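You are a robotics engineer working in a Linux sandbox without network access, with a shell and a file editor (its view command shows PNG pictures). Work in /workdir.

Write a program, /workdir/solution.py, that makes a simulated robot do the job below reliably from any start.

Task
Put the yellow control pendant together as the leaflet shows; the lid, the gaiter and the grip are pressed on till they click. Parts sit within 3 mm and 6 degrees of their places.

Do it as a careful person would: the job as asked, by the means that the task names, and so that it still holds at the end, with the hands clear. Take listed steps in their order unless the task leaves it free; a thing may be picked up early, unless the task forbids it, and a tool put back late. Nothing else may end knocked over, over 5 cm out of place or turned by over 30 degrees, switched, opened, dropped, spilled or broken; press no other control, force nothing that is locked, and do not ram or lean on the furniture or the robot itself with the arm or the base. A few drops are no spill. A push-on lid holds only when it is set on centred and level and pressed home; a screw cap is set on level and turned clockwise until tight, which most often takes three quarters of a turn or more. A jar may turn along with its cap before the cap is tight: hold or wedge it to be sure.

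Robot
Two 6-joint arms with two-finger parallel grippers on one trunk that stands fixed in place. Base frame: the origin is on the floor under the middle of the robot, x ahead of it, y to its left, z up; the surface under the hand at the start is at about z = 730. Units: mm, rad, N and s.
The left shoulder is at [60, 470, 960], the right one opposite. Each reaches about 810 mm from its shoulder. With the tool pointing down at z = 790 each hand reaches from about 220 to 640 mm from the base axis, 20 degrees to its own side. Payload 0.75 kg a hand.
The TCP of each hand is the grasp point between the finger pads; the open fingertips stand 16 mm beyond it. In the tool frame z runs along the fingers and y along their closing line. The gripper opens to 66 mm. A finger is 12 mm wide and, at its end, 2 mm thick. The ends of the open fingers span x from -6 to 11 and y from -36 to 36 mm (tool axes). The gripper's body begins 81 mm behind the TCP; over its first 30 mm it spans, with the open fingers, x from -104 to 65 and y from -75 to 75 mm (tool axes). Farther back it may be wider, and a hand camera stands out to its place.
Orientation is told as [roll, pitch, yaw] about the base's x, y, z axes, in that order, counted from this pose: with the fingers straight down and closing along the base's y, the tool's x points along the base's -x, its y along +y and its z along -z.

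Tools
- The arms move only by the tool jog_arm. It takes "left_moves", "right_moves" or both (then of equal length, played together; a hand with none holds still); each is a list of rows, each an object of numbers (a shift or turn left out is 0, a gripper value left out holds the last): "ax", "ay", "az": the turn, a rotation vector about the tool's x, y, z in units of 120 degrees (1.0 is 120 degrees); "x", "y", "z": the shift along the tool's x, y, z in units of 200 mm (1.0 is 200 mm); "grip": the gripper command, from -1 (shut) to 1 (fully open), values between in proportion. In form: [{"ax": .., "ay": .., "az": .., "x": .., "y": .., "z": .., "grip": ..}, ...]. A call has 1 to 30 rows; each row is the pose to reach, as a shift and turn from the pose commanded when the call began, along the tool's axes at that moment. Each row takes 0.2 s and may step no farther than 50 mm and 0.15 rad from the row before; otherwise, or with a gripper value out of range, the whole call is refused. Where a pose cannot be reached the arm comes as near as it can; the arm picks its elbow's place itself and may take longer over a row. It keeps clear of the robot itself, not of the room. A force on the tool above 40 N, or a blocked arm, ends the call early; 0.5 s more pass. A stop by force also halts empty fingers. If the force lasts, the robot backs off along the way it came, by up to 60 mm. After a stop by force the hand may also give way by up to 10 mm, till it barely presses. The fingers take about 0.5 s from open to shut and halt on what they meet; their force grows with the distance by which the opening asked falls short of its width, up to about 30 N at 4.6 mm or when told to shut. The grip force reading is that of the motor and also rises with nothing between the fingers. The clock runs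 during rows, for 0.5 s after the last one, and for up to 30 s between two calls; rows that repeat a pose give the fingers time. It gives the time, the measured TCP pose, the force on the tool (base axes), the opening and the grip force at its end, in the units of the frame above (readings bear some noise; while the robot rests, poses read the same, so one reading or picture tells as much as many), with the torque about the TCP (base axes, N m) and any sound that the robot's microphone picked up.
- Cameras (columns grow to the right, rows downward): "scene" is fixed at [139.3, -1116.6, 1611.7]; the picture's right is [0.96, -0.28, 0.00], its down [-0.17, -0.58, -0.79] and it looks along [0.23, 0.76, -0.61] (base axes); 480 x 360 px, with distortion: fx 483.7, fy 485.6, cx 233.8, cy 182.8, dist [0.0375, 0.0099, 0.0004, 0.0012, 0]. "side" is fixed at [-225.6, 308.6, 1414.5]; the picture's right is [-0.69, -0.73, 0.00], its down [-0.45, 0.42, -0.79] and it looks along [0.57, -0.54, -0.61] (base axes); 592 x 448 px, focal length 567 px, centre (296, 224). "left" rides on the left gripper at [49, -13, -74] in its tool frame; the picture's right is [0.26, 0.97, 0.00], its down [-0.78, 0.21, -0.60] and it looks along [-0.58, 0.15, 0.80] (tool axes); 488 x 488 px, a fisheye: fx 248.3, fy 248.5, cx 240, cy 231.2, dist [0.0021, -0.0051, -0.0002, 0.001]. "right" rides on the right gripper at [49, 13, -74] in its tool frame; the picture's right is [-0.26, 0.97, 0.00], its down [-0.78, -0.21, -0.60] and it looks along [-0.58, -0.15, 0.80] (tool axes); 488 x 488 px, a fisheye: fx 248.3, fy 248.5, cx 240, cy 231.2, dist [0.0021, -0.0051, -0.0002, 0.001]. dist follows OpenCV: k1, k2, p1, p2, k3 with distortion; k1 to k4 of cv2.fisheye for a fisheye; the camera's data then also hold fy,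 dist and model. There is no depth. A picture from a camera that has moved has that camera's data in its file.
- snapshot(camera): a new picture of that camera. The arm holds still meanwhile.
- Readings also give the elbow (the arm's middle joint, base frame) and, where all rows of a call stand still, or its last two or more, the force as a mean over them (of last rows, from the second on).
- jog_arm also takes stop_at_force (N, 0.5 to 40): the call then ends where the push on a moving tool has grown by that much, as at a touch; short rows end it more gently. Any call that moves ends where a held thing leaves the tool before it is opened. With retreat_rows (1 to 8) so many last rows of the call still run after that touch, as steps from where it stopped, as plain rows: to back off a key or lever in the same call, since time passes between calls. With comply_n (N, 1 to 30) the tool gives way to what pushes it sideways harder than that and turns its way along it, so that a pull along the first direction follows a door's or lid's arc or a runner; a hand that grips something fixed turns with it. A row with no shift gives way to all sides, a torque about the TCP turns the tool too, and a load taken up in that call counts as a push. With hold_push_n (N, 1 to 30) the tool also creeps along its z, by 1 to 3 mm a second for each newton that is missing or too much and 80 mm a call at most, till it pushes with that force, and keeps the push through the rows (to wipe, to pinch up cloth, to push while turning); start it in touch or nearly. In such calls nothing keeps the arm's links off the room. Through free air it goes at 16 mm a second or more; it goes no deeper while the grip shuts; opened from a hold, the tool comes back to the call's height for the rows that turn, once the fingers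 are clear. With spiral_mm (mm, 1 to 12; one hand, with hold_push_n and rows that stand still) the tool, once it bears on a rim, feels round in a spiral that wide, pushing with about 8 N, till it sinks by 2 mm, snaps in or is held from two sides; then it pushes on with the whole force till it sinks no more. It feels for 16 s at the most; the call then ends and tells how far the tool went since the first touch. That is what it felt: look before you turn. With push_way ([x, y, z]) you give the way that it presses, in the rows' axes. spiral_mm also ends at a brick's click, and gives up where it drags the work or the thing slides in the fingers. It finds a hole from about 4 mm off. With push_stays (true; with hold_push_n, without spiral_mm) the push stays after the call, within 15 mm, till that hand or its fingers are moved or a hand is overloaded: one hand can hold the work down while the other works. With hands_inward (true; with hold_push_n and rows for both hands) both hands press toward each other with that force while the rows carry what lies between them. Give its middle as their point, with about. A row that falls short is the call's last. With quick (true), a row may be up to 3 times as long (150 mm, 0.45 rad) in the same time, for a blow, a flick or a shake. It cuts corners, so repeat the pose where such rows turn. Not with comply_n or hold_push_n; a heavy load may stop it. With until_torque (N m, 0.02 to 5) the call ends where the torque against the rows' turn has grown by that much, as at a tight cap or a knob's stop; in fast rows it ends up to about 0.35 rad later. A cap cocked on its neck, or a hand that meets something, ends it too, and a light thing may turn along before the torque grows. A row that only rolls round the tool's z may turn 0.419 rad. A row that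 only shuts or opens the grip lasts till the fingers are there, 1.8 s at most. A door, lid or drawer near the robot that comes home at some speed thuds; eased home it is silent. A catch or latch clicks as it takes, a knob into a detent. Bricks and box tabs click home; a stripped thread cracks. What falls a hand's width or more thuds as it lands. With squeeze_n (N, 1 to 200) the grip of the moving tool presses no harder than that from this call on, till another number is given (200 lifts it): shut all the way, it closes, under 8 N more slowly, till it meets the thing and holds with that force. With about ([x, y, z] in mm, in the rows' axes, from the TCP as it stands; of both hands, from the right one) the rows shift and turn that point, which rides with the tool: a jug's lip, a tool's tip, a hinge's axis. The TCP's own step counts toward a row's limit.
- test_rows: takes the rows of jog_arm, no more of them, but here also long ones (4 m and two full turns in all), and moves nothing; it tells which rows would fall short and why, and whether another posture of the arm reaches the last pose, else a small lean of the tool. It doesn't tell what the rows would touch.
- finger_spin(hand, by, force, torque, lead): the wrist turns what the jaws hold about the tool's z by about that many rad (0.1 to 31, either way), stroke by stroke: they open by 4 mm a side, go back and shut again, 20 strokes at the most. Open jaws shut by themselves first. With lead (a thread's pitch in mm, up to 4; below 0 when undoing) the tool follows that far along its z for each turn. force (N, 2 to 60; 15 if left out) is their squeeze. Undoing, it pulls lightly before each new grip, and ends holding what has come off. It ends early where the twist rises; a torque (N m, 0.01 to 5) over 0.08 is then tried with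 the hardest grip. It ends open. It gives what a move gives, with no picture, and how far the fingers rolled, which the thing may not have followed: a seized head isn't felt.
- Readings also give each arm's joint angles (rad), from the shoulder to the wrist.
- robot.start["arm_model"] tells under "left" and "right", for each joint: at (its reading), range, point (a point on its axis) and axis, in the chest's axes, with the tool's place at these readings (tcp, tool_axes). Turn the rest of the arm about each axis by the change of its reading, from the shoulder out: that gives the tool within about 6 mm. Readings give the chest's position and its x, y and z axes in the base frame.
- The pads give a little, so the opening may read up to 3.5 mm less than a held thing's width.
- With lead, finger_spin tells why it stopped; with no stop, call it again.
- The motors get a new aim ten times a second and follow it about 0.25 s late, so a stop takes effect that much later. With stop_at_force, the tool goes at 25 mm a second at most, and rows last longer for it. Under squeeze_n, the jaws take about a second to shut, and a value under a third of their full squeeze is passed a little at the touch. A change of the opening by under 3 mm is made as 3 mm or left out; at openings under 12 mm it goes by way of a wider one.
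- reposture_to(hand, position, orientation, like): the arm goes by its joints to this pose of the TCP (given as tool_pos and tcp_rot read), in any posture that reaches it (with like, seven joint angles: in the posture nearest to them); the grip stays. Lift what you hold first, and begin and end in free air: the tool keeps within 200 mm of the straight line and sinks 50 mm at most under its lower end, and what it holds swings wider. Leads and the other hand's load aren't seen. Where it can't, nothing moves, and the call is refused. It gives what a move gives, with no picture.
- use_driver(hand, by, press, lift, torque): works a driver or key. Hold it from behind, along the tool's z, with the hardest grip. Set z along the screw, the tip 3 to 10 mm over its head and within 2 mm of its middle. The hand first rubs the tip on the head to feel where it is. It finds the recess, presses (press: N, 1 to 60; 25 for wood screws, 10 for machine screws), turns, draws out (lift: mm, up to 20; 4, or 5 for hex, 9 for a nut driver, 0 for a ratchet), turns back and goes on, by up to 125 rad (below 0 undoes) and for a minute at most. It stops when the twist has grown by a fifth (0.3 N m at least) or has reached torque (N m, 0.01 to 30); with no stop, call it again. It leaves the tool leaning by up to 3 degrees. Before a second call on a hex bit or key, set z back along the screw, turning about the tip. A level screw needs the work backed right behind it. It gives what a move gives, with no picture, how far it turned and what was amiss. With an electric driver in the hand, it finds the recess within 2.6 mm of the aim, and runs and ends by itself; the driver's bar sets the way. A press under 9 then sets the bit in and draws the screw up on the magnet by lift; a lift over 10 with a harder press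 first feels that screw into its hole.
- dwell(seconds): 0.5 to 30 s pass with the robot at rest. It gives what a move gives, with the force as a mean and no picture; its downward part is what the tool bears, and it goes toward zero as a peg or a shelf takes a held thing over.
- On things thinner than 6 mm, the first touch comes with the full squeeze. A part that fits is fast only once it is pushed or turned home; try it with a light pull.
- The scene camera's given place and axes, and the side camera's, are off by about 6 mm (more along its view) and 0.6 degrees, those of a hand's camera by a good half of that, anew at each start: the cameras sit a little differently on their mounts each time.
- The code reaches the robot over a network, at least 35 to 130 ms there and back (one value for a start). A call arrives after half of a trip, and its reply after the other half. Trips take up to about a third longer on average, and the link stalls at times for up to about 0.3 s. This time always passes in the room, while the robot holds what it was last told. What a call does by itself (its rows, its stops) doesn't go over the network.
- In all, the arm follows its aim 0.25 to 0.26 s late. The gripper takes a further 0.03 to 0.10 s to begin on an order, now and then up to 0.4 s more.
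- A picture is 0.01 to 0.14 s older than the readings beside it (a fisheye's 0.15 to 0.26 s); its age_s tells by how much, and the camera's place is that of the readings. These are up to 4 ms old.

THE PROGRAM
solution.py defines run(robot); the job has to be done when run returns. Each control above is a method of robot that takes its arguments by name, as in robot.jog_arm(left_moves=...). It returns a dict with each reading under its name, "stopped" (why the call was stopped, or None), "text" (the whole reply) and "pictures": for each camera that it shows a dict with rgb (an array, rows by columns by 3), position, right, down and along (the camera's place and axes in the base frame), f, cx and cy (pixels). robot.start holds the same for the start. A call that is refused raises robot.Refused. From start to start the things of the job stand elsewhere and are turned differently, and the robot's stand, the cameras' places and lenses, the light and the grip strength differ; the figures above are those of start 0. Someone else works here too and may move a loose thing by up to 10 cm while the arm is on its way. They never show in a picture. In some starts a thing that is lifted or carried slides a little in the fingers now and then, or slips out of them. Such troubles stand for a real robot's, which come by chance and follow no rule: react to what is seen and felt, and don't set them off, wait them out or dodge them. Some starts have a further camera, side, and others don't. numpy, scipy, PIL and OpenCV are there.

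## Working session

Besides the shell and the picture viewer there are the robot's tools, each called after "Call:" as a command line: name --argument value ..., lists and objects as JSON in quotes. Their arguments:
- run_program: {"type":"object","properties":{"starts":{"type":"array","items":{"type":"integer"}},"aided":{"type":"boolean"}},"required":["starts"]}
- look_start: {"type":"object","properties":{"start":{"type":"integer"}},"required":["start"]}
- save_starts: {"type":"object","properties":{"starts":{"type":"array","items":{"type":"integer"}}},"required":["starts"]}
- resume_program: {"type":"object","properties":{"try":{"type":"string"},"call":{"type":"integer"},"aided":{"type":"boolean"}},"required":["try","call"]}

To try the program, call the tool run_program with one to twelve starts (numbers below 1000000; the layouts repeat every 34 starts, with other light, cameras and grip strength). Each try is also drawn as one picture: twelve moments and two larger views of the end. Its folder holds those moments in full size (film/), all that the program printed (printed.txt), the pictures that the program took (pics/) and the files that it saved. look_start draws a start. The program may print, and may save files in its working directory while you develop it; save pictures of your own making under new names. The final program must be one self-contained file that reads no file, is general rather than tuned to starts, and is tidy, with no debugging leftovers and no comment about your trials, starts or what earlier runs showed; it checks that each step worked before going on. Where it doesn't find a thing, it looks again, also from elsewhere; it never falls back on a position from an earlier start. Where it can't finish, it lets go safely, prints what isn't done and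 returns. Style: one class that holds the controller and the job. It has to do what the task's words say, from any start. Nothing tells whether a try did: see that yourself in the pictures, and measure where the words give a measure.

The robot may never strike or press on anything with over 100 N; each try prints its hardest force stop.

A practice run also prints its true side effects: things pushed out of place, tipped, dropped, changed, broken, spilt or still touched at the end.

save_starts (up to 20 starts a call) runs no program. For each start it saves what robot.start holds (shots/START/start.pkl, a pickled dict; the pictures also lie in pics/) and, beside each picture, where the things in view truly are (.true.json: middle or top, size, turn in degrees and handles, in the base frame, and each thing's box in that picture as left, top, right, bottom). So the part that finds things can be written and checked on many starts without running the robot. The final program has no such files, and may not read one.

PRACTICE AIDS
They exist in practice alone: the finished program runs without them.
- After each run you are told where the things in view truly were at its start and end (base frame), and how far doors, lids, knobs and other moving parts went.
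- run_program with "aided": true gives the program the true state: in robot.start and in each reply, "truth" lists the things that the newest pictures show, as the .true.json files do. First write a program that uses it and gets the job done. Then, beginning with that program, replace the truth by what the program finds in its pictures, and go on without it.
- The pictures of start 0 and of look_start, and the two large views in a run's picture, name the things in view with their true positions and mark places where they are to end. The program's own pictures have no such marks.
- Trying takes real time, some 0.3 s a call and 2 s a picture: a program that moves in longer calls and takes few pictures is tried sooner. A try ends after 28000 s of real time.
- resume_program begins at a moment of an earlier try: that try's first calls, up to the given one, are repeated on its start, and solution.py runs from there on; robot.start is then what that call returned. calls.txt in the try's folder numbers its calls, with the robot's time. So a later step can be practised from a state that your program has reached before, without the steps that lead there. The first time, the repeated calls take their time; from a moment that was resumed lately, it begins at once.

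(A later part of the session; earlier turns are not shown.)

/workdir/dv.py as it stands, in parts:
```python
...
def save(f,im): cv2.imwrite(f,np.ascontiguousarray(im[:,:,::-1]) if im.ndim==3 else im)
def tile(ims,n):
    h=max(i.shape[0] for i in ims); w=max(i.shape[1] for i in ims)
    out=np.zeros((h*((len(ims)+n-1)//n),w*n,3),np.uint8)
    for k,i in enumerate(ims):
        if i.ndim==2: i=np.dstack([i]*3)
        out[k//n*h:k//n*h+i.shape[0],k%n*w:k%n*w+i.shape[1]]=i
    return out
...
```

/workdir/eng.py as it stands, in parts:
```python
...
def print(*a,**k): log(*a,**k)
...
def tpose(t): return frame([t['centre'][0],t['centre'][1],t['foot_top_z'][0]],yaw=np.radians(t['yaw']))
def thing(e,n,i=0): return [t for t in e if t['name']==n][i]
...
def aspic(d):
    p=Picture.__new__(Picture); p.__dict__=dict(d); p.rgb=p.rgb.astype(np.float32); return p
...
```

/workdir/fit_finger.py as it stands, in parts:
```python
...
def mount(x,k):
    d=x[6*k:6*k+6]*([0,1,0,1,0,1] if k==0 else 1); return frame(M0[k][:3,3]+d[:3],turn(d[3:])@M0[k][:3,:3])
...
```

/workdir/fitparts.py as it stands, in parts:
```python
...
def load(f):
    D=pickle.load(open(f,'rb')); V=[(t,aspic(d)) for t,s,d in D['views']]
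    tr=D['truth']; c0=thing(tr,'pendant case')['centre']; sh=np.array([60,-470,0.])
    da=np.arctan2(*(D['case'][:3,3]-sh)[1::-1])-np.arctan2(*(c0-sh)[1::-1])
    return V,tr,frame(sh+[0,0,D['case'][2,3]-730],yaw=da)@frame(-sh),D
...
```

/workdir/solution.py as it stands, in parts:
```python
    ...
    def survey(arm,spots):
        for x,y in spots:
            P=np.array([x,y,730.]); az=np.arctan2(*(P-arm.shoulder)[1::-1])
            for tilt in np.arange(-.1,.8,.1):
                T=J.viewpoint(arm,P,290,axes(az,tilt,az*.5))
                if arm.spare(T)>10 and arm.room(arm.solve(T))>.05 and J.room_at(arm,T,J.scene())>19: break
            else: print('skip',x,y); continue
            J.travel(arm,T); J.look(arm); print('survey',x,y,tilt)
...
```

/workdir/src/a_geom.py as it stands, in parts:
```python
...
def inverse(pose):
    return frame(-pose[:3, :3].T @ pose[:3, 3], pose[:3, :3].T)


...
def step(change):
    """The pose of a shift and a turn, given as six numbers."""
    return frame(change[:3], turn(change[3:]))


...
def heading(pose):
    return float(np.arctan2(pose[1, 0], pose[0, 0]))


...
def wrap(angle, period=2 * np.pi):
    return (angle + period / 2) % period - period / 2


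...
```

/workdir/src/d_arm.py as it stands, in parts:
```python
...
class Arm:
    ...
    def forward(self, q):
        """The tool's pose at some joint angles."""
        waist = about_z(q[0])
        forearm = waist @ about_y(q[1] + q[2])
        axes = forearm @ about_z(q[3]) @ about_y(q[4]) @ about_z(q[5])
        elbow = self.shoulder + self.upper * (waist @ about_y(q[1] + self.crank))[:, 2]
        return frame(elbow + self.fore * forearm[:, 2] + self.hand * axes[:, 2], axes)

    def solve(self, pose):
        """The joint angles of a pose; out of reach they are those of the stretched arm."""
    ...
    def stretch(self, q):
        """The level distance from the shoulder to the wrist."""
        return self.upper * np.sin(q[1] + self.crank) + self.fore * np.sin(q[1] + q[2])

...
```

Call:
run_program --starts '[34,35,37,39,42,47,48,53,54,55,58,61]' --aided true

```text
start 34: the program ran to its end; ended at 75 s after 44 calls; force stops 0; side effects: none; picture: runs/020_start34/film.png
truly, at the start (base frame, mm): pendant case middle [457.0, -210.0, 754.0], turned -91.0 degrees; slot grommet middle [482.0, -45.0, 739.0], turned 117.0 degrees; damper ring middle [422.0, -397.0, 736.0], turned 44.0 degrees; slot grommet middle [323.0, -331.0, 739.0], turned -62.0 degrees; damper ring middle [335.0, -393.0, 736.0], turned 25.0 degrees; joystick board middle [613.0, 96.0, 771.0], turned -99.0 degrees; rubber keypad middle [557.0, -278.0, 744.0], turned 163.0 degrees; lid gasket middle [545.0, 58.0, 744.0], turned -93.0 degrees; clamp collar middle [305.0, -183.0, 734.0], turned -87.0 degrees; pendant lid middle [341.0, 84.0, 738.0], turned -71.0 degrees; stick gaiter middle [503.0, -376.0, 747.0], turned 86.0 degrees; stick grip middle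 [372.0, -192.0, 743.0], turned 31.0 degrees; wooden board rest middle [507.0, 60.0, 736.0], turned -93.0 degrees; pendant leaflet middle [746.0, -259.0, 863.0], turned -82.0 degrees
truly, at the end (base frame, mm): pendant case middle [457.0, -210.0, 754.0], turned -91.0 degrees; slot grommet middle [482.0, -45.0, 739.0], turned 117.0 degrees; damper ring middle [422.0, -397.0, 736.0], turned 44.0 degrees; slot grommet middle [323.0, -331.0, 739.0], turned -62.0 degrees; damper ring middle [335.0, -393.0, 736.0], turned 25.0 degrees; joystick board middle [613.0, 96.0, 771.0], turned -99.0 degrees; rubber keypad middle [557.0, -278.0, 744.0], turned 163.0 degrees; lid gasket middle [545.0, 58.0, 744.0], turned -93.0 degrees; clamp collar middle [305.0, -183.0, 734.0], turned -87.0 degrees; pendant lid middle [341.0, 84.0, 738.0], turned -71.0 degrees; stick gaiter middle [503.0, -376.0, 747.0], turned 86.0 degrees; stick grip middle [372.0, -192.0, 743.0], turned 31.0 degrees; wooden board rest middle [507.0, 60.0, 736.0], turned -93.0 degrees; pendant leaflet middle [746.0, -259.0, 863.0], turned -82.0 degrees

start 35: the program ran to its end; ended at 76 s after 44 calls; force stops 0; side effects: none; picture: runs/020_start35/film.png
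truly, at the start (base frame, mm): pendant case middle [422.0, -137.0, 754.0], turned -88.0 degrees; slot grommet middle [538.0, -35.0, 739.0], turned -10.0 degrees; damper ring middle [467.0, -326.0, 736.0], turned 80.0 degrees; slot grommet middle [344.0, -366.0, 739.0], turned -177.0 degrees; damper ring middle [546.0, -383.0, 736.0], turned -89.0 degrees; joystick board middle [383.0, 105.0, 778.0], turned 113.0 degrees; rubber keypad middle [472.0, -463.0, 744.0], turned 76.0 degrees; lid gasket middle [509.0, 106.0, 744.0], turned -82.0 degrees; clamp collar middle [322.0, -99.0, 734.0], turned 81.0 degrees; pendant lid middle [230.0, 62.0, 738.0], turned -91.0 degrees; stick gaiter middle [526.0, -201.0, 747.0], turned -99.0 degrees; stick grip middle [247.0, -153.0, 743.0], turned 177.0 degrees; wooden board rest middle [471.0, 101.0, 736.0], turned -82.0 degrees; pendant leaflet middle [668.0, -138.0, 863.0], turned -90.0 degrees; mould leaflet middle [640.0, -741.0, 863.0], turned 0.0 degrees
truly, at the end (base frame, mm): pendant case middle [422.0, -137.0, 754.0], turned -88.0 degrees; slot grommet middle [538.0, -35.0, 739.0], turned -10.0 degrees; damper ring middle [467.0, -326.0, 736.0], turned 80.0 degrees; slot grommet middle [344.0, -366.0, 739.0], turned -177.0 degrees; damper ring middle [546.0, -383.0, 736.0], turned -89.0 degrees; joystick board middle [383.0, 105.0, 778.0], turned 113.0 degrees; rubber keypad middle [472.0, -463.0, 744.0], turned 76.0 degrees; lid gasket middle [509.0, 106.0, 744.0], turned -82.0 degrees; clamp collar middle [322.0, -99.0, 734.0], turned 81.0 degrees; pendant lid middle [230.0, 62.0, 738.0], turned -91.0 degrees; stick gaiter middle [526.0, -201.0, 747.0], turned -99.0 degrees; stick grip middle [247.0, -153.0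, 743.0], turned 177.0 degrees; wooden board rest middle [471.0, 101.0, 736.0], turned -82.0 degrees; pendant leaflet middle [668.0, -138.0, 863.0], turned -90.0 degrees

start 37: the program ran to its end; ended at 78 s after 44 calls; force stops 0; side effects: none; picture: runs/020_start37/film.png
truly, at the start (base frame, mm): pendant case middle [397.0, -133.0, 754.0], turned 79.0 degrees; slot grommet middle [232.0, -75.0, 739.0], turned 63.0 degrees; damper ring middle [543.0, -108.0, 736.0], turned -109.0 degrees; slot grommet middle [370.0, -303.0, 739.0], turned 173.0 degrees; damper ring middle [249.0, -380.0, 736.0], turned -106.0 degrees; joystick board middle [408.0, 211.0, 780.0], turned 90.0 degrees; rubber keypad middle [499.0, -441.0, 744.0], turned 5.0 degrees; lid gasket middle [477.0, 165.0, 744.0], turned -88.0 degrees; clamp collar middle [273.0, -214.0, 734.0], turned -78.0 degrees; pendant lid middle [263.0, 131.0, 738.0], turned -69.0 degrees; stick gaiter middle [507.0, -233.0, 747.0], turned 98.0 degrees; stick grip middle [456.0, -361.0, 743.0], turned 155.0 degrees; wooden board rest middle [439.0, 163.0, 736.0], turned -88.0 degrees; pendant leaflet middle [708.0, -39.0, 863.0], turned -103.0 degrees
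truly, at the end (base frame, mm): pendant case middle [397.0, -133.0, 754.0], turned 79.0 degrees; slot grommet middle [232.0, -75.0, 739.0], turned 63.0 degrees; damper ring middle [543.0, -108.0, 736.0], turned -109.0 degrees; slot grommet middle [370.0, -303.0, 739.0], turned 173.0 degrees; damper ring middle [249.0, -380.0, 736.0], turned -106.0 degrees; joystick board middle [408.0, 211.0, 780.0], turned 90.0 degrees; rubber keypad middle [499.0, -441.0, 744.0], turned 5.0 degrees; lid gasket middle [477.0, 165.0, 744.0], turned -88.0 degrees; clamp collar middle [273.0, -214.0, 734.0], turned -78.0 degrees; pendant lid middle [263.0, 131.0, 738.0], turned -69.0 degrees; stick gaiter middle [507.0, -233.0, 747.0], turned 98.0 degrees; stick grip middle [456.0, -361.0, 743.0], turned 155.0 degrees; wooden board rest middle [439.0, 163.0, 736.0], turned -88.0 degrees; pendant leaflet middle [708.0, -39.0, 863.0], turned -103.0 degrees

start 39: the program ran to its end; ended at 79 s after 44 calls; force stops 0; side effects: none; picture: runs/020_start39/film.png
truly, at the start (base frame, mm): pendant case middle [425.0, -109.0, 754.0], turned -84.0 degrees; slot grommet middle [248.0, -89.0, 739.0], turned -80.0 degrees; damper ring middle [530.0, -33.0, 736.0], turned 19.0 degrees; slot grommet middle [535.0, -402.0, 739.0], turned 159.0 degrees; damper ring middle [458.0, -337.0, 736.0], turned 106.0 degrees; joystick board middle [418.0, 246.0, 775.0], turned -110.0 degrees; rubber keypad middle [484.0, -285.0, 744.0], turned 82.0 degrees; lid gasket middle [491.0, 156.0, 744.0], turned -95.0 degrees; clamp collar middle [287.0, -282.0, 734.0], turned -159.0 degrees; pendant lid middle [272.0, 114.0, 738.0], turned -101.0 degrees; stick gaiter middle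 [281.0, -378.0, 747.0], turned 31.0 degrees; stick grip middle [360.0, -328.0, 743.0], turned -24.0 degrees; wooden board rest middle [453.0, 159.0, 736.0], turned -95.0 degrees; pendant leaflet middle [674.0, -130.0, 863.0], turned -87.0 degrees
truly, at the end (base frame, mm): pendant case middle [343.0, -110.0, 754.0], turned -82.0 degrees; slot grommet middle [248.0, -89.0, 739.0], turned -80.0 degrees; damper ring middle [530.0, -33.0, 736.0], turned 19.0 degrees; slot grommet middle [535.0, -402.0, 739.0], turned 159.0 degrees; damper ring middle [458.0, -337.0, 736.0], turned 106.0 degrees; joystick board middle [418.0, 246.0, 775.0], turned -110.0 degrees; rubber keypad middle [484.0, -285.0, 744.0], turned 82.0 degrees; lid gasket middle [491.0, 156.0, 744.0], turned -95.0 degrees; clamp collar middle [287.0, -282.0, 734.0], turned -159.0 degrees; pendant lid middle [272.0, 114.0, 738.0], turned -101.0 degrees; stick gaiter middle [281.0, -378.0, 747.0], turned 31.0 degrees; stick grip middle [360.0, -328.0, 743.0], turned -24.0 degrees; wooden board rest middle [453.0, 159.0, 736.0], turned -95.0 degrees; pendant leaflet middle [674.0, -130.0, 863.0], turned -87.0 degrees

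start 42: the program ran to its end; ended at 75 s after 44 calls; force stops 0; side effects: none; picture: runs/020_start42/film.png
truly, at the start (base frame, mm): pendant case middle [482.0, -182.0, 754.0], turned -91.0 degrees; slot grommet middle [578.0, -265.0, 739.0], turned -47.0 degrees; damper ring middle [335.0, -304.0, 736.0], turned 8.0 degrees; slot grommet middle [286.0, -390.0, 739.0], turned -132.0 degrees; damper ring middle [601.0, -417.0, 736.0], turned 58.0 degrees; joystick board middle [475.0, 192.0, 775.0], turned -102.0 degrees; rubber keypad middle [379.0, -386.0, 744.0], turned -90.0 degrees; lid gasket middle [566.0, 107.0, 744.0], turned -89.0 degrees; clamp collar middle [309.0, -68.0, 734.0], turned -158.0 degrees; pendant lid middle [373.0, 94.0, 738.0], turned -95.0 degrees; stick gaiter middle [318.0, -199.0, 747.0], turned 102.0 degrees; stick grip middle [275.0, 26.0, 743.0], turned 114.0 degrees; wooden board rest middle [528.0, 107.0, 736.0], turned -89.0 degrees
truly, at the end (base frame, mm): pendant case middle [482.0, -182.0, 754.0], turned -91.0 degrees; slot grommet middle [578.0, -265.0, 739.0], turned -47.0 degrees; damper ring middle [335.0, -304.0, 736.0], turned 8.0 degrees; slot grommet middle [286.0, -390.0, 739.0], turned -132.0 degrees; damper ring middle [601.0, -417.0, 736.0], turned 58.0 degrees; joystick board middle [475.0, 192.0, 775.0], turned -102.0 degrees; rubber keypad middle [379.0, -386.0, 744.0], turned -90.0 degrees; lid gasket middle [566.0, 107.0, 744.0], turned -89.0 degrees; clamp collar middle [309.0, -68.0, 734.0], turned -158.0 degrees; pendant lid middle [373.0, 94.0, 738.0], turned -95.0 degrees; stick gaiter middle [318.0, -199.0, 747.0], turned 102.0 degrees; stick grip middle [275.0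, 26.0, 743.0], turned 114.0 degrees; wooden board rest middle [528.0, 107.0, 736.0], turned -89.0 degrees

start 47: the program ran to its end; ended at 77 s after 44 calls; force stops 0; side effects: none; picture: runs/020_start47/film.png
truly, at the start (base frame, mm): pendant case middle [520.0, -110.0, 754.0], turned -90.0 degrees; slot grommet middle [578.0, -262.0, 739.0], turned -165.0 degrees; damper ring middle [599.0, -24.0, 736.0], turned 25.0 degrees; slot grommet middle [333.0, -163.0, 739.0], turned -18.0 degrees; damper ring middle [399.0, -289.0, 736.0], turned 44.0 degrees; joystick board middle [452.0, 125.0, 779.0], turned -92.0 degrees; rubber keypad middle [592.0, -310.0, 744.0], turned -4.0 degrees; lid gasket middle [561.0, 142.0, 744.0], turned -90.0 degrees; clamp collar middle [395.0, -203.0, 734.0], turned -10.0 degrees; pendant lid middle [327.0, -9.0, 738.0], turned -92.0 degrees; stick gaiter middle [408.0, -423.0, 747.0], turned 1.0 degrees; stick grip middle [397.0, -20.0, 743.0], turned 17.0 degrees; wooden board rest middle [523.0, 142.0, 736.0], turned -90.0 degrees; pendant leaflet middle [735.0, -22.0, 863.0], turned -88.0 degrees
truly, at the end (base frame, mm): pendant case middle [520.0, -110.0, 754.0], turned -90.0 degrees; slot grommet middle [578.0, -262.0, 739.0], turned -165.0 degrees; damper ring middle [599.0, -24.0, 736.0], turned 25.0 degrees; slot grommet middle [333.0, -163.0, 739.0], turned -18.0 degrees; damper ring middle [399.0, -289.0, 736.0], turned 44.0 degrees; joystick board middle [452.0, 125.0, 779.0], turned -92.0 degrees; rubber keypad middle [592.0, -310.0, 744.0], turned -4.0 degrees; lid gasket middle [561.0, 142.0, 744.0], turned -90.0 degrees; clamp collar middle [395.0, -203.0, 734.0], turned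 -10.0 degrees; pendant lid middle [327.0, -9.0, 738.0], turned -92.0 degrees; stick gaiter middle [408.0, -423.0, 747.0], turned 1.0 degrees; stick grip middle [397.0, -20.0, 743.0], turned 17.0 degrees; wooden board rest middle [523.0, 142.0, 736.0], turned -90.0 degrees

start 48: the program ran to its end; ended at 75 s after 44 calls; force stops 0; side effects: none; picture: runs/020_start48/film.png
truly, at the start (base frame, mm): pendant case middle [470.0, -160.0, 754.0], turned -90.0 degrees; slot grommet middle [313.0, -188.0, 739.0], turned -31.0 degrees; damper ring middle [468.0, -374.0, 736.0], turned 46.0 degrees; slot grommet middle [321.0, -324.0, 739.0], turned -114.0 degrees; damper ring middle [337.0, -398.0, 736.0], turned 162.0 degrees; joystick board middle [477.0, 116.0, 779.0], turned -97.0 degrees; rubber keypad middle [596.0, -431.0, 744.0], turned 30.0 degrees; lid gasket middle [537.0, 108.0, 744.0], turned -106.0 degrees; clamp collar middle [357.0, -63.0, 734.0], turned 51.0 degrees; pendant lid middle [349.0, 101.0, 738.0], turned -75.0 degrees; stick gaiter middle [575.0, -258.0, 747.0], turned -17.0 degrees; stick grip middle [592.0, -52.0, 743.0], turned -104.0 degrees; wooden board rest middle [500.0, 118.0, 736.0], turned -106.0 degrees
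truly, at the end (base frame, mm): pendant case middle [470.0, -160.0, 754.0], turned -90.0 degrees; slot grommet middle [313.0, -188.0, 739.0], turned -31.0 degrees; damper ring middle [468.0, -374.0, 736.0], turned 46.0 degrees; slot grommet middle [321.0, -324.0, 739.0], turned -114.0 degrees; damper ring middle [337.0, -398.0, 736.0], turned 162.0 degrees; joystick board middle [477.0, 116.0, 779.0], turned -97.0 degrees; rubber keypad middle [596.0, -431.0, 744.0], turned 30.0 degrees; lid gasket middle [537.0, 108.0, 744.0], turned -106.0 degrees; clamp collar middle [357.0, -63.0, 734.0], turned 51.0 degrees; pendant lid middle [349.0, 101.0, 738.0], turned -75.0 degrees; stick gaiter middle [575.0, -258.0, 747.0], turned -17.0 degrees; stick grip middle [592.0, -52.0, 743.0], turned -104.0 degrees; wooden board rest middle [500.0, 118.0, 736.0], turned -106.0 degrees

start 53: the program ran to its end; ended at 81 s after 44 calls; force stops 0; side effects: none; picture: runs/020_start53/film.png
truly, at the start (base frame, mm): pendant case middle [413.0, -110.0, 754.0], turned 117.0 degrees; slot grommet middle [277.0, -243.0, 739.0], turned 79.0 degrees; damper ring middle [459.0, -265.0, 736.0], turned 158.0 degrees; slot grommet middle [226.0, -153.0, 739.0], turned -12.0 degrees; damper ring middle [262.0, -299.0, 736.0], turned -157.0 degrees; joystick board middle [382.0, 147.0, 779.0], turned -82.0 degrees; rubber keypad middle [344.0, -315.0, 744.0], turned -170.0 degrees; lid gasket middle [464.0, 159.0, 744.0], turned -82.0 degrees; clamp collar middle [196.0, -58.0, 734.0], turned 42.0 degrees; pendant lid middle [233.0, 175.0, 738.0], turned -117.0 degrees; stick gaiter middle [354.0, -446.0, 747.0], turned 170.0 degrees; stick grip middle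 [217.0, -329.0, 743.0], turned 78.0 degrees; wooden board rest middle [427.0, 154.0, 736.0], turned -82.0 degrees; pendant leaflet middle [634.0, -87.0, 863.0], turned -88.0 degrees
truly, at the end (base frame, mm): pendant case middle [413.0, -110.0, 754.0], turned 117.0 degrees; slot grommet middle [277.0, -243.0, 739.0], turned 79.0 degrees; damper ring middle [459.0, -265.0, 736.0], turned 158.0 degrees; slot grommet middle [226.0, -153.0, 739.0], turned -12.0 degrees; damper ring middle [262.0, -299.0, 736.0], turned -157.0 degrees; joystick board middle [382.0, 147.0, 779.0], turned -82.0 degrees; rubber keypad middle [344.0, -315.0, 744.0], turned -170.0 degrees; lid gasket middle [464.0, 159.0, 744.0], turned -82.0 degrees; clamp collar middle [196.0, -58.0, 734.0], turned 42.0 degrees; pendant lid middle [233.0, 175.0, 738.0], turned -117.0 degrees; stick gaiter middle [354.0, -446.0, 747.0], turned 170.0 degrees; stick grip middle [217.0, -329.0, 743.0], turned 78.0 degrees; wooden board rest middle [427.0, 154.0, 736.0], turned -82.0 degrees; pendant leaflet middle [634.0, -87.0, 863.0], turned -88.0 degrees

start 54: the program ran to its end; ended at 79 s after 44 calls; force stops 0; side effects: none; picture: runs/020_start54/film.png
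truly, at the start (base frame, mm): pendant case middle [462.0, -122.0, 754.0], turned -91.0 degrees; slot grommet middle [373.0, -400.0, 739.0], turned 8.0 degrees; damper ring middle [591.0, -35.0, 736.0], turned 111.0 degrees; slot grommet middle [575.0, -241.0, 739.0], turned 70.0 degrees; damper ring middle [543.0, -406.0, 736.0], turned 8.0 degrees; joystick board middle [443.0, 116.0, 779.0], turned -96.0 degrees; rubber keypad middle [282.0, -324.0, 744.0], turned -20.0 degrees; lid gasket middle [533.0, 136.0, 744.0], turned -77.0 degrees; clamp collar middle [588.0, -117.0, 734.0], turned -178.0 degrees; pendant lid middle [363.0, 138.0, 738.0], turned 86.0 degrees; stick gaiter middle [296.0, -165.0, 747.0], turned -8.0 degrees; stick grip middle [361.0, -47.0, 743.0], turned -14.0 degrees; wooden board rest middle [496.0, 127.0, 736.0], turned -77.0 degrees
truly, at the end (base frame, mm): pendant case middle [462.0, -122.0, 754.0], turned -91.0 degrees; slot grommet middle [373.0, -400.0, 739.0], turned 8.0 degrees; damper ring middle [591.0, -35.0, 736.0], turned 111.0 degrees; slot grommet middle [575.0, -241.0, 739.0], turned 70.0 degrees; damper ring middle [543.0, -406.0, 736.0], turned 8.0 degrees; joystick board middle [443.0, 116.0, 779.0], turned -96.0 degrees; rubber keypad middle [282.0, -324.0, 744.0], turned -20.0 degrees; lid gasket middle [533.0, 136.0, 744.0], turned -77.0 degrees; clamp collar middle [588.0, -117.0, 734.0], turned -178.0 degrees; pendant lid middle [363.0, 138.0, 738.0], turned 86.0 degrees; stick gaiter middle [296.0, -165.0, 747.0], turned -8.0 degrees; stick grip middle [361.0, -47.0, 743.0], turned -14.0 degrees; wooden board rest middle [496.0, 127.0, 736.0], turned -77.0 degrees

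start 55: the program ran to its end; ended at 79 s after 44 calls; force stops 0; side effects: none; picture: runs/020_start55/film.png
truly, at the start (base frame, mm): pendant case middle [520.0, -110.0, 754.0], turned -90.0 degrees; slot grommet middle [376.0, -104.0, 739.0], turned -94.0 degrees; damper ring middle [620.0, -131.0, 736.0], turned 168.0 degrees; slot grommet middle [500.0, -315.0, 739.0], turned 152.0 degrees; damper ring middle [598.0, -315.0, 736.0], turned 144.0 degrees; joystick board middle [503.0, 126.0, 779.0], turned -106.0 degrees; rubber keypad middle [628.0, -207.0, 744.0], turned -69.0 degrees; lid gasket middle [590.0, 137.0, 744.0], turned -102.0 degrees; clamp collar middle [379.0, -160.0, 734.0], turned -100.0 degrees; pendant lid middle [368.0, 128.0, 738.0], turned -88.0 degrees; stick gaiter middle [530.0, -395.0, 747.0], turned 179.0 degrees; stick grip middle [489.0, -270.0, 743.0], turned -13.0 degrees; wooden board rest middle [553.0, 146.0, 736.0], turned -102.0 degrees
truly, at the end (base frame, mm): pendant case middle [520.0, -110.0, 754.0], turned -90.0 degrees; slot grommet middle [376.0, -104.0, 739.0], turned -94.0 degrees; damper ring middle [620.0, -131.0, 736.0], turned 168.0 degrees; slot grommet middle [500.0, -315.0, 739.0], turned 152.0 degrees; damper ring middle [598.0, -315.0, 736.0], turned 144.0 degrees; joystick board middle [503.0, 126.0, 779.0], turned -106.0 degrees; rubber keypad middle [628.0, -207.0, 744.0], turned -69.0 degrees; lid gasket middle [590.0, 137.0, 744.0], turned -102.0 degrees; clamp collar middle [379.0, -160.0, 734.0], turned -100.0 degrees; pendant lid middle [368.0, 128.0, 738.0], turned -88.0 degrees; stick gaiter middle [530.0, -395.0, 747.0], turned 179.0 degrees; stick grip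 middle [489.0, -270.0, 743.0], turned -13.0 degrees; wooden board rest middle [553.0, 146.0, 736.0], turned -102.0 degrees

start 58: the program ran to its end; ended at 76 s after 44 calls; force stops 0; side effects: none; picture: runs/020_start58/film.png
truly, at the start (base frame, mm): pendant case middle [517.0, -126.0, 754.0], turned -89.0 degrees; slot grommet middle [429.0, -427.0, 739.0], turned -29.0 degrees; damper ring middle [529.0, -290.0, 736.0], turned -16.0 degrees; slot grommet middle [359.0, -18.0, 739.0], turned -163.0 degrees; damper ring middle [586.0, -358.0, 736.0], turned 166.0 degrees; joystick board middle [623.0, 36.0, 771.0], turned -102.0 degrees; rubber keypad middle [412.0, 1.0, 744.0], turned -90.0 degrees; lid gasket middle [567.0, 107.0, 744.0], turned -98.0 degrees; clamp collar middle [401.0, -148.0, 734.0], turned -124.0 degrees; pendant lid middle [365.0, 141.0, 738.0], turned -104.0 degrees; stick gaiter middle [355.0, -289.0, 747.0], turned -49.0 degrees; stick grip middle [610.0, -177.0, 743.0], turned -156.0 degrees; wooden board rest middle [530.0, 112.0, 736.0], turned -98.0 degrees; pendant leaflet middle [779.0, -44.0, 863.0], turned -85.0 degrees
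truly, at the end (base frame, mm): pendant case middle [517.0, -126.0, 754.0], turned -89.0 degrees; slot grommet middle [429.0, -427.0, 739.0], turned -29.0 degrees; damper ring middle [529.0, -290.0, 736.0], turned -16.0 degrees; slot grommet middle [359.0, -18.0, 739.0], turned -163.0 degrees; damper ring middle [586.0, -358.0, 736.0], turned 166.0 degrees; joystick board middle [623.0, 36.0, 771.0], turned -102.0 degrees; rubber keypad middle [412.0, 1.0, 744.0], turned -90.0 degrees; lid gasket middle [567.0, 107.0, 744.0], turned -98.0 degrees; clamp collar middle [401.0, -148.0, 734.0], turned -124.0 degrees; pendant lid middle [365.0, 141.0, 738.0], turned -104.0 degrees; stick gaiter middle [355.0, -289.0, 747.0], turned -49.0 degrees; stick grip middle [610.0, -177.0, 743.0], turned -156.0 degrees; wooden board rest middle [530.0, 112.0, 736.0], turned -98.0 degrees

start 61: the program ran to its end; ended at 77 s after 44 calls; force stops 0; side effects: none; picture: runs/020_start61/film.png
truly, at the start (base frame, mm): pendant case middle [501.0, -96.0, 754.0], turned -93.0 degrees; slot grommet middle [464.0, -339.0, 739.0], turned -68.0 degrees; damper ring middle [452.0, -277.0, 736.0], turned 1.0 degrees; slot grommet middle [444.0, -398.0, 739.0], turned 141.0 degrees; damper ring middle [535.0, -237.0, 736.0], turned 68.0 degrees; joystick board middle [466.0, 127.0, 779.0], turned 104.0 degrees; rubber keypad middle [597.0, -293.0, 744.0], turned 139.0 degrees; lid gasket middle [555.0, 150.0, 744.0], turned -85.0 degrees; clamp collar middle [392.0, -160.0, 734.0], turned 57.0 degrees; pendant lid middle [351.0, 99.0, 738.0], turned -99.0 degrees; stick gaiter middle [625.0, -208.0, 747.0], turned 35.0 degrees; stick grip middle [339.0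, -289.0, 743.0], turned 80.0 degrees; wooden board rest middle [517.0, 146.0, 736.0], turned -85.0 degrees
truly, at the end (base frame, mm): pendant case middle [501.0, -96.0, 754.0], turned -93.0 degrees; slot grommet middle [464.0, -339.0, 739.0], turned -68.0 degrees; damper ring middle [452.0, -277.0, 736.0], turned 1.0 degrees; slot grommet middle [444.0, -398.0, 739.0], turned 141.0 degrees; damper ring middle [535.0, -237.0, 736.0], turned 68.0 degrees; joystick board middle [466.0, 127.0, 779.0], turned 104.0 degrees; rubber keypad middle [597.0, -293.0, 744.0], turned 139.0 degrees; lid gasket middle [555.0, 150.0, 744.0], turned -85.0 degrees; clamp collar middle [392.0, -160.0, 734.0], turned 57.0 degrees; pendant lid middle [351.0, 99.0, 738.0], turned -99.0 degrees; stick gaiter middle [625.0, -208.0, 747.0], turned 35.0 degrees; stick grip middle [339.0, -289.0, 743.0], turned 80.0 degrees; wooden board rest middle [517.0, 146.0, 736.0], turned -85.0 degrees
```

```bash
cd /workdir; for d in runs/020*; do echo $d $(grep -c skip $d/log.txt) $(grep calib $d/log.txt | tail -1); done
```

```text
runs/020_start34 0 [67.5] calib [ 1.39 0.36 -0.28 -2.46 -0.74 -3.85] [-1.14 -0.02 0.35 3.53 -0.53 -1.13] [ 457.7 -206.74 729.22] -90.5 1.48
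runs/020_start35 0 [68.5] calib [ 1.45 0.3 -0.26 -4.52 -0.85 -5.72] [ 1.15 0.18 -0.62 -3.41 0.19 -2.09] [ 426.18 -139.69 728.82] -87.7 1.61
runs/020_start37 0 [70.2] calib [-1.8 -0.08 -0.21 4.98 0.32 2.58] [ 0.23 0.41 -1.46 0.45 2.57 -1.08] [ 398.8 -131.46 729.74] 78.7 0.901
runs/020_start39 0 [31.4] calib [-0. -0.12 0.07 -0. -1.56 0.58] [0. 0. 0. 0. 0. 0.] [ 430.59 -109.18 729.46] -83.1 1.19
runs/020_start42 0 [67.9] calib [-0.49 0.29 -0.29 1.29 -0.82 0.62] [ 0.11 0.34 -0.48 0.25 -0.03 1.79] [ 486.41 -180.7 728.87] -90.0 1.48
runs/020_start47 0 [70.0] calib [ 0.9 0.44 -0.66 -1.22 -3.46 1.69] [ 0.31 -0.07 -0.27 -0.12 -1.88 0.54] [ 531.41 -106.04 729.23] -89.3 1.56
runs/020_start48 0 [68.1] calib [ 0.18 0.22 -0.34 -0.52 -0.41 -0.56] [ 0.42 0.38 -0.63 -0.67 0.52 2.14] [ 473.37 -160.49 729.39] -89.5 1.22
runs/020_start53 0 [72.5] calib [-1.08 -0.34 0.2 3.96 -0.09 0.18] [ 0.34 0.23 0.08 0.4 1.29 -1.83] [ 411.52 -107.59 729.95] 117.0 0.782
runs/020_start54 0 [71.0] calib [-2.84 0.06 -0.39 7.12 0.38 0.09] [-0.18 0.67 -0.74 2.09 0.34 2.45] [ 467.55 -121.24 729.17] -91.7 1.63
runs/020_start55 0 [71.8] calib [-0.72 0.11 0.07 -0.48 0.04 -2.22] [ 0.71 0.33 -0.91 -2.93 -0.8 -0.13] [ 524.46 -116.99 729.34] -90.2 1.63
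runs/020_start58 0 [68.8] calib [ 1.26 0.3 -0.42 -2.7 -2.49 4.95] [ 0.35 0.34 -0.69 0.39 0.24 -0.11] [ 524.67 -124.68 729.49] -88.7 1.41
runs/020_start61 0 [69.9] calib [ 0.91 0.36 -0.43 -1.87 -1.87 -1.55] [ 0.26 -0.19 -0.32 -0.11 -0.21 1.98] [506.65 -93.59 729.23] -92.4 1.62
```

```bash
cd /workdir; cat runs/020_start39/log.txt | cut -c1-150 | head -30; cat > t11.py <<'E'
from eng import *
import time
DS=[pickle.load(open(f,'rb')) for f in sorted(glob.glob('runs/0[12][90]*/survey.pkl')) if 'start39' not in f]
def arm(d):
    a=Arm.__new__(Arm); a.__dict__=dict(d); return a
def fit(D,extra,sides=(0,1)):
    arms=[arm(D['arms'][k]) for k in sides]; case0=D['case']
    names=list(extra)
    def mis(x):
        case=case0@step(x[:6]); out=[case[2,:2]/.001,[(case[2,3]-730)/.5]]; k=6
        for a0 in arms:
            a=arm(a0.__dict__); off=a.offsets+x[k:k+6]; mount=a.mount@step(x[k+6:k+12]); e=dict(zip(names,x[k+12:k+12+len(names)])); k+=12+len(names)
            g=lambda n:e.get(n,0.)
            a.shoulder=a.shoulder+[g('sx'),g('sy'),g('sz')]; a.upper+=g('up'); a.fore+=g('fo'); a.hand+=g('ha')
            seen,su=a.finger_sighting; out+=[off/.03,su@gap(seen,inverse(mount)),[e[n]/extra[n] for n in names]]
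            for r,seen,su in a.sightings:
                q=r+off; q=q+np.array([0,g('f2')*a.stretch(r)/500,g('f3')*np.sin(r[1]+r[2]),0,g('f5')*np.sin(r[1]+r[2]+r[4]),0])+np.array([g('g%d'%i) for i in range(6)])*(r-[.7,.5,1.3,0,1.2,0])
                T=inverse(a.forward(q)@mount)@case; T[:3,3]*=1+g('sc')
                out.append(su@gap(seen,T))
        return np.concatenate(out)
    r=least_squares(mis,np.zeros(6+len(arms)*(12+len(names))),x_scale='jac',ftol=1e-4)
    return 2*r.cost,r.x[18:18+len(names)],(case0@step(r.x[:6]))[:3,3]-tpose(thing(D['truth'],'pendant case'))[:3,3]
for sides in ((0,),(0,1)):
  for ex in ({},dict(sx=4,sy=4,sz=4),dict(f2=.02,f3=.02,f5=.02),dict(sc=.01),dict(up=3,fo=3,ha=3),{'g%d'%i:.01 for i in range(6)}):
    R=[fit(D,ex,sides) for D in DS]
    print(sides,list(ex),'chi2 %.1f'%np.mean([r[0] for r in R]),'mean',np.mean([r[1] for r in R],0)/list(ex.values()),'sd',np.std([r[1] for r in R],0)/list(ex.values()),'case err',np.mean([r[2] for r in R],0),np.std([r[2] for r in R],0))
E
python t11.py
```

```text
[0] travel left [330. 300. 950.] 1 30.0
[3.5] travel right [ 330. -330.  950.] 1 30.0
[7.8] fingers right 0.75 [ 49.14  12.4  -78.89]
[9.6] fingers right 0.691 [ 49.2   12.28 -79.  ]
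[9.6] travel right [ 410.34 -122.48  932.77] 1 30.0
case 0 0.6104605283039697 [ 6.79 -2.31 -1.25 -0.01 -0.02  0.03]
[12.3] calib [ 0.    0.11 -0.36  0.41 -1.05  0.  ] [0. 0. 0. 0. 0. 0.] [ 428.44 -107.02  730.01] -82.6 0.13
[12.3] travel right [ 440.71 -112.61  894.06] 1 30.0
case 0 0.5914514062532469 [ 0.77 -0.47  0.18 -0.   -0.    0.  ]
[16.7] calib [ 0.    0.17 -0.45  0.4  -1.08  0.5 ] [0. 0. 0. 0. 0. 0.] [ 429.09 -107.26  730.01] -83.1 0.179
[16.7] travel right [ 398.11 -155.08  860.36] 1 30.0
case 0 0.709010992023878 [ 0.67  2.9  -2.69 -0.    0.02  0.01]
[20.2] calib [-0.   -0.   -0.09 -0.14 -1.83  0.41] [0. 0. 0. 0. 0. 0.] [ 433.32 -108.24  729.46] -82.8 0.96
[20.2] travel right [ 455.94 -154.58  862.31] 1 30.0
case 0 0.649689595822598 [ 1.04 -0.35 -0.44  0.02 -0.   -0.01]
[24.8] calib [-0.   -0.11  0.05 -0.03 -1.71  0.89] [0. 0. 0. 0. 0. 0.] [ 431.6  -108.88  729.56] -83.4 1.1
[24.8] travel right [405.28 -68.21 863.97] 1 30.0
case 0 0.7216869762282468 [-1.04 -0.48  0.28  0.01 -0.    0.  ]
[31.4] calib [-0.   -0.12  0.07 -0.   -1.56  0.58] [0. 0. 0. 0. 0. 0.] [ 430.59 -109.18  729.46] -83.1 1.19
[31.4] travel right [ 445.75 -168.12  857.5 ] 1 30.0
case 0.3 0.20046272652472613 [ -3.87 -22.88 -35.81  -0.22  -0.01   0.03]
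[40.0] travel right [ 286.5  -125.58  933.5 ] 1 30.0
survey 290 -120 -0.1
[45.5] travel right [ 505.39 -151.34  928.18] 1 30.0
survey 540 -120 0.1
[48.1] travel right [ 537.27 -431.99  933.23] 1 30.0
survey 540 -420 -0.1
[51.1] travel right [ 287.96 -410.31  933.33] 1 30.0
survey 290 -400 -0.1
[53.9] travel right [ 330. -330.  950.] 1 30.0
(0,) [] chi2 117.9 mean [] sd [] case err [ 3.73  0.05 -0.55] [8.28 8.33 0.3 ]
(0,) ['sx', 'sy', 'sz'] chi2 108.4 mean [-0.    0.    0.83] sd [0.   0.   0.46] case err [ 3.95 -0.62 -0.05] [8.44 8.42 0.03]
(0,) ['f2', 'f3', 'f5'] chi2 71.2 mean [ 0.97 -0.61  0.1 ] sd [0.37 0.4  0.15] case err [ 2.95 -1.39  0.05] [8.62 8.29 0.19]
(0,) ['sc'] chi2 108.4 mean [-0.56] sd [0.41] case err [ 4.2  -0.24 -0.54] [8.51 8.43 0.3 ]
(0,) ['up', 'fo', 'ha'] chi2 81.1 mean [ 0.66 -0.6   0.28] sd [0.35 0.41 0.22] case err [ 3.43 -0.93  0.01] [8.71 8.29 0.15]
(0,) ['g0', 'g1', 'g2', 'g3', 'g4', 'g5'] chi2 70.6 mean [-0.33  0.6  -0.14 -0.02 -0.19 -0.07] sd [0.32 0.51 0.42 0.26 0.34 0.07] case err [ 3.21 -1.11 -0.08] [8.43 8.36 0.11]
(0, 1) [] chi2 161.8 mean [] sd [] case err [ 3.66  0.69 -0.65] [3.31 2.97 0.3 ]
(0, 1) ['sx', 'sy', 'sz'] chi2 146.9 mean [-0.02  0.57  0.81] sd [0.11 0.42 0.46] case err [ 4.87  0.8  -0.1 ] [3.62 2.76 0.04]
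(0, 1) ['f2', 'f3', 'f5'] chi2 114.9 mean [ 0.95 -0.63  0.09] sd [0.37 0.39 0.14] case err [ 3.66 -1.65 -0.05] [3.92 3.45 0.21]
(0, 1) ['sc'] chi2 150.4 mean [-0.59] sd [0.41] case err [ 3.44  1.24 -0.62] [3.52 2.9  0.31]
(0, 1) ['up', 'fo', 'ha'] chi2 120.2 mean [ 0.8  -0.47  0.44] sd [0.38 0.4  0.2 ] case err [ 5.79 -2.32 -0.08] [4.53 3.41 0.14]
(0, 1) ['g0', 'g1', 'g2', 'g3', 'g4', 'g5'] chi2 112.3 mean [-0.39  0.55 -0.12  0.01 -0.18 -0.06] sd [0.31 0.51 0.42 0.26 0.34 0.07] case err [ 3.58 -0.49 -0.19] [3.76 3.3  0.12]
```

```bash
cd /workdir; cat > t12.py <<'E'
from eng import *
for s in range(0,34,5):
    st=pickle.load(open(f'shots/{s}/start.pkl','rb'))
    for side in ('right','left'):
        a=Arm(side,st); print(s,side,a.shoulder,'%.2f %.2f %.2f %.4f'%(a.upper,a.fore,a.hand,a.crank),(a.reading-np.array(st[side+'_joint angles'])[[0,1,3,4,5,6]])*1e3)
print(st['arm_model']['right'])
E
python t12.py
cat > t13.py <<'E'
from eng import *
from scipy.sparse import lil_matrix
DS=[pickle.load(open(f,'rb')) for f in sorted(glob.glob('runs/0[12][90]*/survey.pkl')) if 'start39' not in f]
def arm(d):
    a=Arm.__new__(Arm); a.__dict__=dict(d); return a
def mis(D,x,e):
    g=lambda n:e.get(n,0.)
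    case=D['case']@step(x[:6]); tr=tpose(thing(D['truth'],'pendant case')); out=[case[2,:2]/.001,[(case[2,3]-730)/.3],(case-tr)[:2,3]/.6,[wrap(heading(case)-heading(tr))/.006]]; k=6
    for d in D['arms']:
        a=arm(d); off=a.offsets+x[k:k+6]; mount=a.mount@step(x[k+6:k+12]); k+=12
        a.shoulder=a.shoulder+[g('sx'),g('sy'),g('sz')]; a.upper+=g('up'); a.fore+=g('fo'); a.hand+=g('ha')
        seen,su=a.finger_sighting; out+=[off/.03,su@gap(seen,inverse(mount))]
        for r,seen,su in a.sightings:
            q=r+off; q=q+np.array([0,g('c2')+g('f2')*a.stretch(r)/500+g('h2')*np.sin(r[1]+r[2]+r[4]),g('c3')+g('f3')*np.sin(r[1]+r[2])+g('h3')*np.sin(r[1]+r[2]+r[4]),0,g('f5')*np.sin(r[1]+r[2]+r[4]),0])
            T=inverse(a.forward(q)@mount)@case; T[:3,3]*=1+g('sc')
            out.append(su@gap(seen,T))
    return np.concatenate(out)
S=dict(sx=1,sy=1,sz=1,up=1,fo=1,ha=1,c2=.005,c3=.005,f2=.005,f3=.005,f5=.005,h2=.005,h3=.005,sc=.002)
def lin(D):
    x=np.zeros(30); sc=np.repeat([1,.01,*2*[.01,.01,1,.01]],3)*.01
    for it in range(2):
        m=mis(D,x,{}); J=np.array([(mis(D,x+s*e,{})-m)/s for s,e in zip(sc,np.eye(30))]).T
        x=x-np.linalg.lstsq(J,m,rcond=None)[0]
    m=mis(D,x,{}); K=np.array([(mis(D,x,{n:s*.01})-m)/.01 for n,s in S.items()]).T
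    P=np.eye(len(m))-J@np.linalg.pinv(J); return P@m,P@K
L=[lin(D) for D in DS]; m=np.concatenate([l[0] for l in L]); K=np.vstack([l[1] for l in L]); N=list(S)
for ex in ([],['f2'],['f2','c2'],['f2','f3'],['f2','f3','c2','c3'],['f2','f3','f5','h2','h3'],['f2','f3','c2','c3','f5','h2','h3'],['up','fo','ha'],['up','fo','ha','sz','sx'],['f2','f3','sc'],N):
    A=K[:,[N.index(n) for n in ex]]; p=-np.linalg.solve(A.T@A+np.eye(len(ex))*.01,A.T@m)
    print('%.1f'%(np.sum((m+A@p)**2)/len(DS)),{n:round(v*S[n],4) for n,v in zip(ex,p.tolist())})
E
python t13.py
```

```text
0 right [  59.9 -469.8  960.2] 305.88 300.02 199.73 0.1959 [-1.57  0.19  2.16  0.57 -1.66 -1.32]
0 left [ 59.9 470.2 960.2] 305.85 300.02 199.76 0.1958 [-2242.42     4.2     -5.29    -1.77     2.17 -2231.22]
5 right [  59.9 -469.9  959.9] 305.82 300.06 199.73 0.1959 [-0.31 -1.84  0.76  0.68 -1.57 -0.36]
5 left [ 59.9 470.1 959.9] 305.84 300.05 199.76 0.1958 [-2244.38     2.46    -3.28     1.15     1.47 -2230.14]
10 right [  60.2 -470.2  960.1] 305.82 299.94 199.73 0.1961 [ 0.44 -0.88  0.69 -0.81  0.16  2.31]
10 left [ 60.2 469.8 960.1] 305.83 300.08 199.76 0.1958 [-2021.59    -0.62     1.19     1.18    -1.82 -2007.27]
15 right [  59.9 -469.8  960.2] 305.87 300.00 199.73 0.1960 [-1.07 -0.51  0.97  0.93 -1.9  -0.04]
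15 left [ 59.9 470.2 960.2] 305.79 300.01 199.75 0.1959 [-2254.59     0.54    -1.93    -5.1      0.22 -2241.41]
20 right [  59.9 -470.1  959.9] 305.88 300.07 199.74 0.1959 [-0.58 -0.16  0.02 -0.17 -0.9  -0.52]
20 left [ 59.9 469.9 959.9] 305.91 299.98 199.75 0.1960 [-1901.62    -0.66     1.13    -3.45    -0.9  -1893.44]
25 right [  60.1 -470.1  960. ] 305.85 300.04 199.75 0.1958 [ 0.72 -0.29  2.    0.29 -1.85  2.59]
25 left [ 60.1 469.9 960. ] 305.78 300.03 199.75 0.1959 [-2132.3     -1.33     0.72     0.55    -2.34 -2120.12]
30 right [  60. -470.  960.] 305.82 300.02 199.73 0.1959 [ 0.48 -0.93  0.22  0.1  -0.08  0.54]
30 left [ 60. 470. 960.] 305.86 299.94 199.66 0.1960 [-2322.71     1.47    -3.25    -2.77     0.85 -2309.69]
{'at': [0.17837, -0.06493, 0.0, 1.69733, -0.00175, 1.52786, 0.1775], 'range': [[-3.05433, 3.05433], [-1.81514, 1.22173], [0.0, 0.0], [0.03491, 3.10669], [-3.05433, 3.05433], [-1.8326, 2.19911], [-3.05433, 3.05433]], 'point': [[60.0, -470.0, -48.0], [60.0, -470.0, 0.0], [60.0, -470.0, 0.0], [99.3, -462.9, 303.2], [295.8, -427.5, 290.9], [394.0, -409.8, 284.7], [392.1, -410.3, 180.0]], 'axis': [[0.0, 0.0, 1.0], [-0.1774, 0.9841, 0.0], [0.0, 0.0, 0.0], [-0.1774, 0.9841, 0.0], [0.9823, 0.1771, -0.0616], [-0.1775, 0.9841, -0.0017], [-0.0181, -0.005, -0.9998]], 'slides': [False, False, False, False, False, False, False], 'tcp': [390.5, -410.8, 85.0], 'tool_axes': [[-0.9999, 0.0, 0.0173], [-0.0001, 1.0, -0.005], [-0.0173, -0.005, -0.9998]]}
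205.3 {}
162.8 {'f2': 0.0125}
162.3 {'f2': 0.0126, 'c2': -0.0137}
157.6 {'f2': 0.0181, 'f3': -0.0108}
156.6 {'f2': 0.0188, 'f3': -0.0117, 'c2': -0.019, 'c3': 0.0112}
154.2 {'f2': 0.0089, 'f3': -0.0052, 'f5': -0.0052, 'h2': -0.0087, 'h3': 0.0081}
154.1 {'f2': 0.0099, 'f3': -0.0059, 'c2': -0.008, 'c3': 0.0035, 'f5': -0.0049, 'h2': -0.0081, 'h3': 0.0076}
162.9 {'up': 0.7183, 'fo': -2.5055, 'ha': -0.1714}
153.5 {'up': 3.5824, 'fo': 0.0141, 'ha': 2.613, 'sz': 1.409, 'sx': -7.0243}
157.6 {'f2': 0.0181, 'f3': -0.0108, 'sc': -0.0}
139.7 {'sx': -7.0058, 'sy': -0.2847, 'sz': 3.6897, 'up': 0.9947, 'fo': 1.6516, 'ha': 1.7824, 'c2': 0.0032, 'c3': -0.0053, 'f2': 0.0032, 'f3': -0.0013, 'f5': -0.0033, 'h2': -0.0129, 'h3': 0.0139, 'sc': -0.0048}
```

```bash
cd /workdir; cat > sv.py <<'E'
from eng import *
def surveys(pat='runs/0[12][90]*/survey.pkl'):
    T=pickle.load(open('truth_all.pkl','rb'))
    for f in sorted(glob.glob(pat)):
        D=pickle.load(open(f,'rb')); D['start']=int(f.split('start')[1].split('/')[0]); D['all']=T[D['start']%34]
        D['pics']=[aspic(d) for d in D['pics']]; D['fixed']=[aspic(d) for d in D['fixed']]
        yield D
E
python - <<'E'
from sv import *
ims=[]
for D in surveys():
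    p=D['pics'][8]; ims.append(cv2.resize(p.rgb.astype(np.uint8)[::-1,::-1],(300,300),interpolation=cv2.INTER_AREA))
    cv2.putText(ims[-1],str(D['start']),(4,16),0,.5,(255,255,255),1)
dv.save('v/a.png',dv.tile(ims,4))
D=next(surveys('runs/020_start34/survey.pkl'))
ims=[cv2.resize(p.rgb.astype(np.uint8)[::-1,::-1],(300,300),interpolation=cv2.INTER_AREA) for k,p in enumerate(D['pics']) if k not in (0,1,12,13)]
ims.append(cv2.resize(D['fixed'][0].rgb.astype(np.uint8),(300,225),interpolation=cv2.INTER_AREA))
dv.save('v/b.png',dv.tile(ims,4))
E
```

```text
(no output)
```

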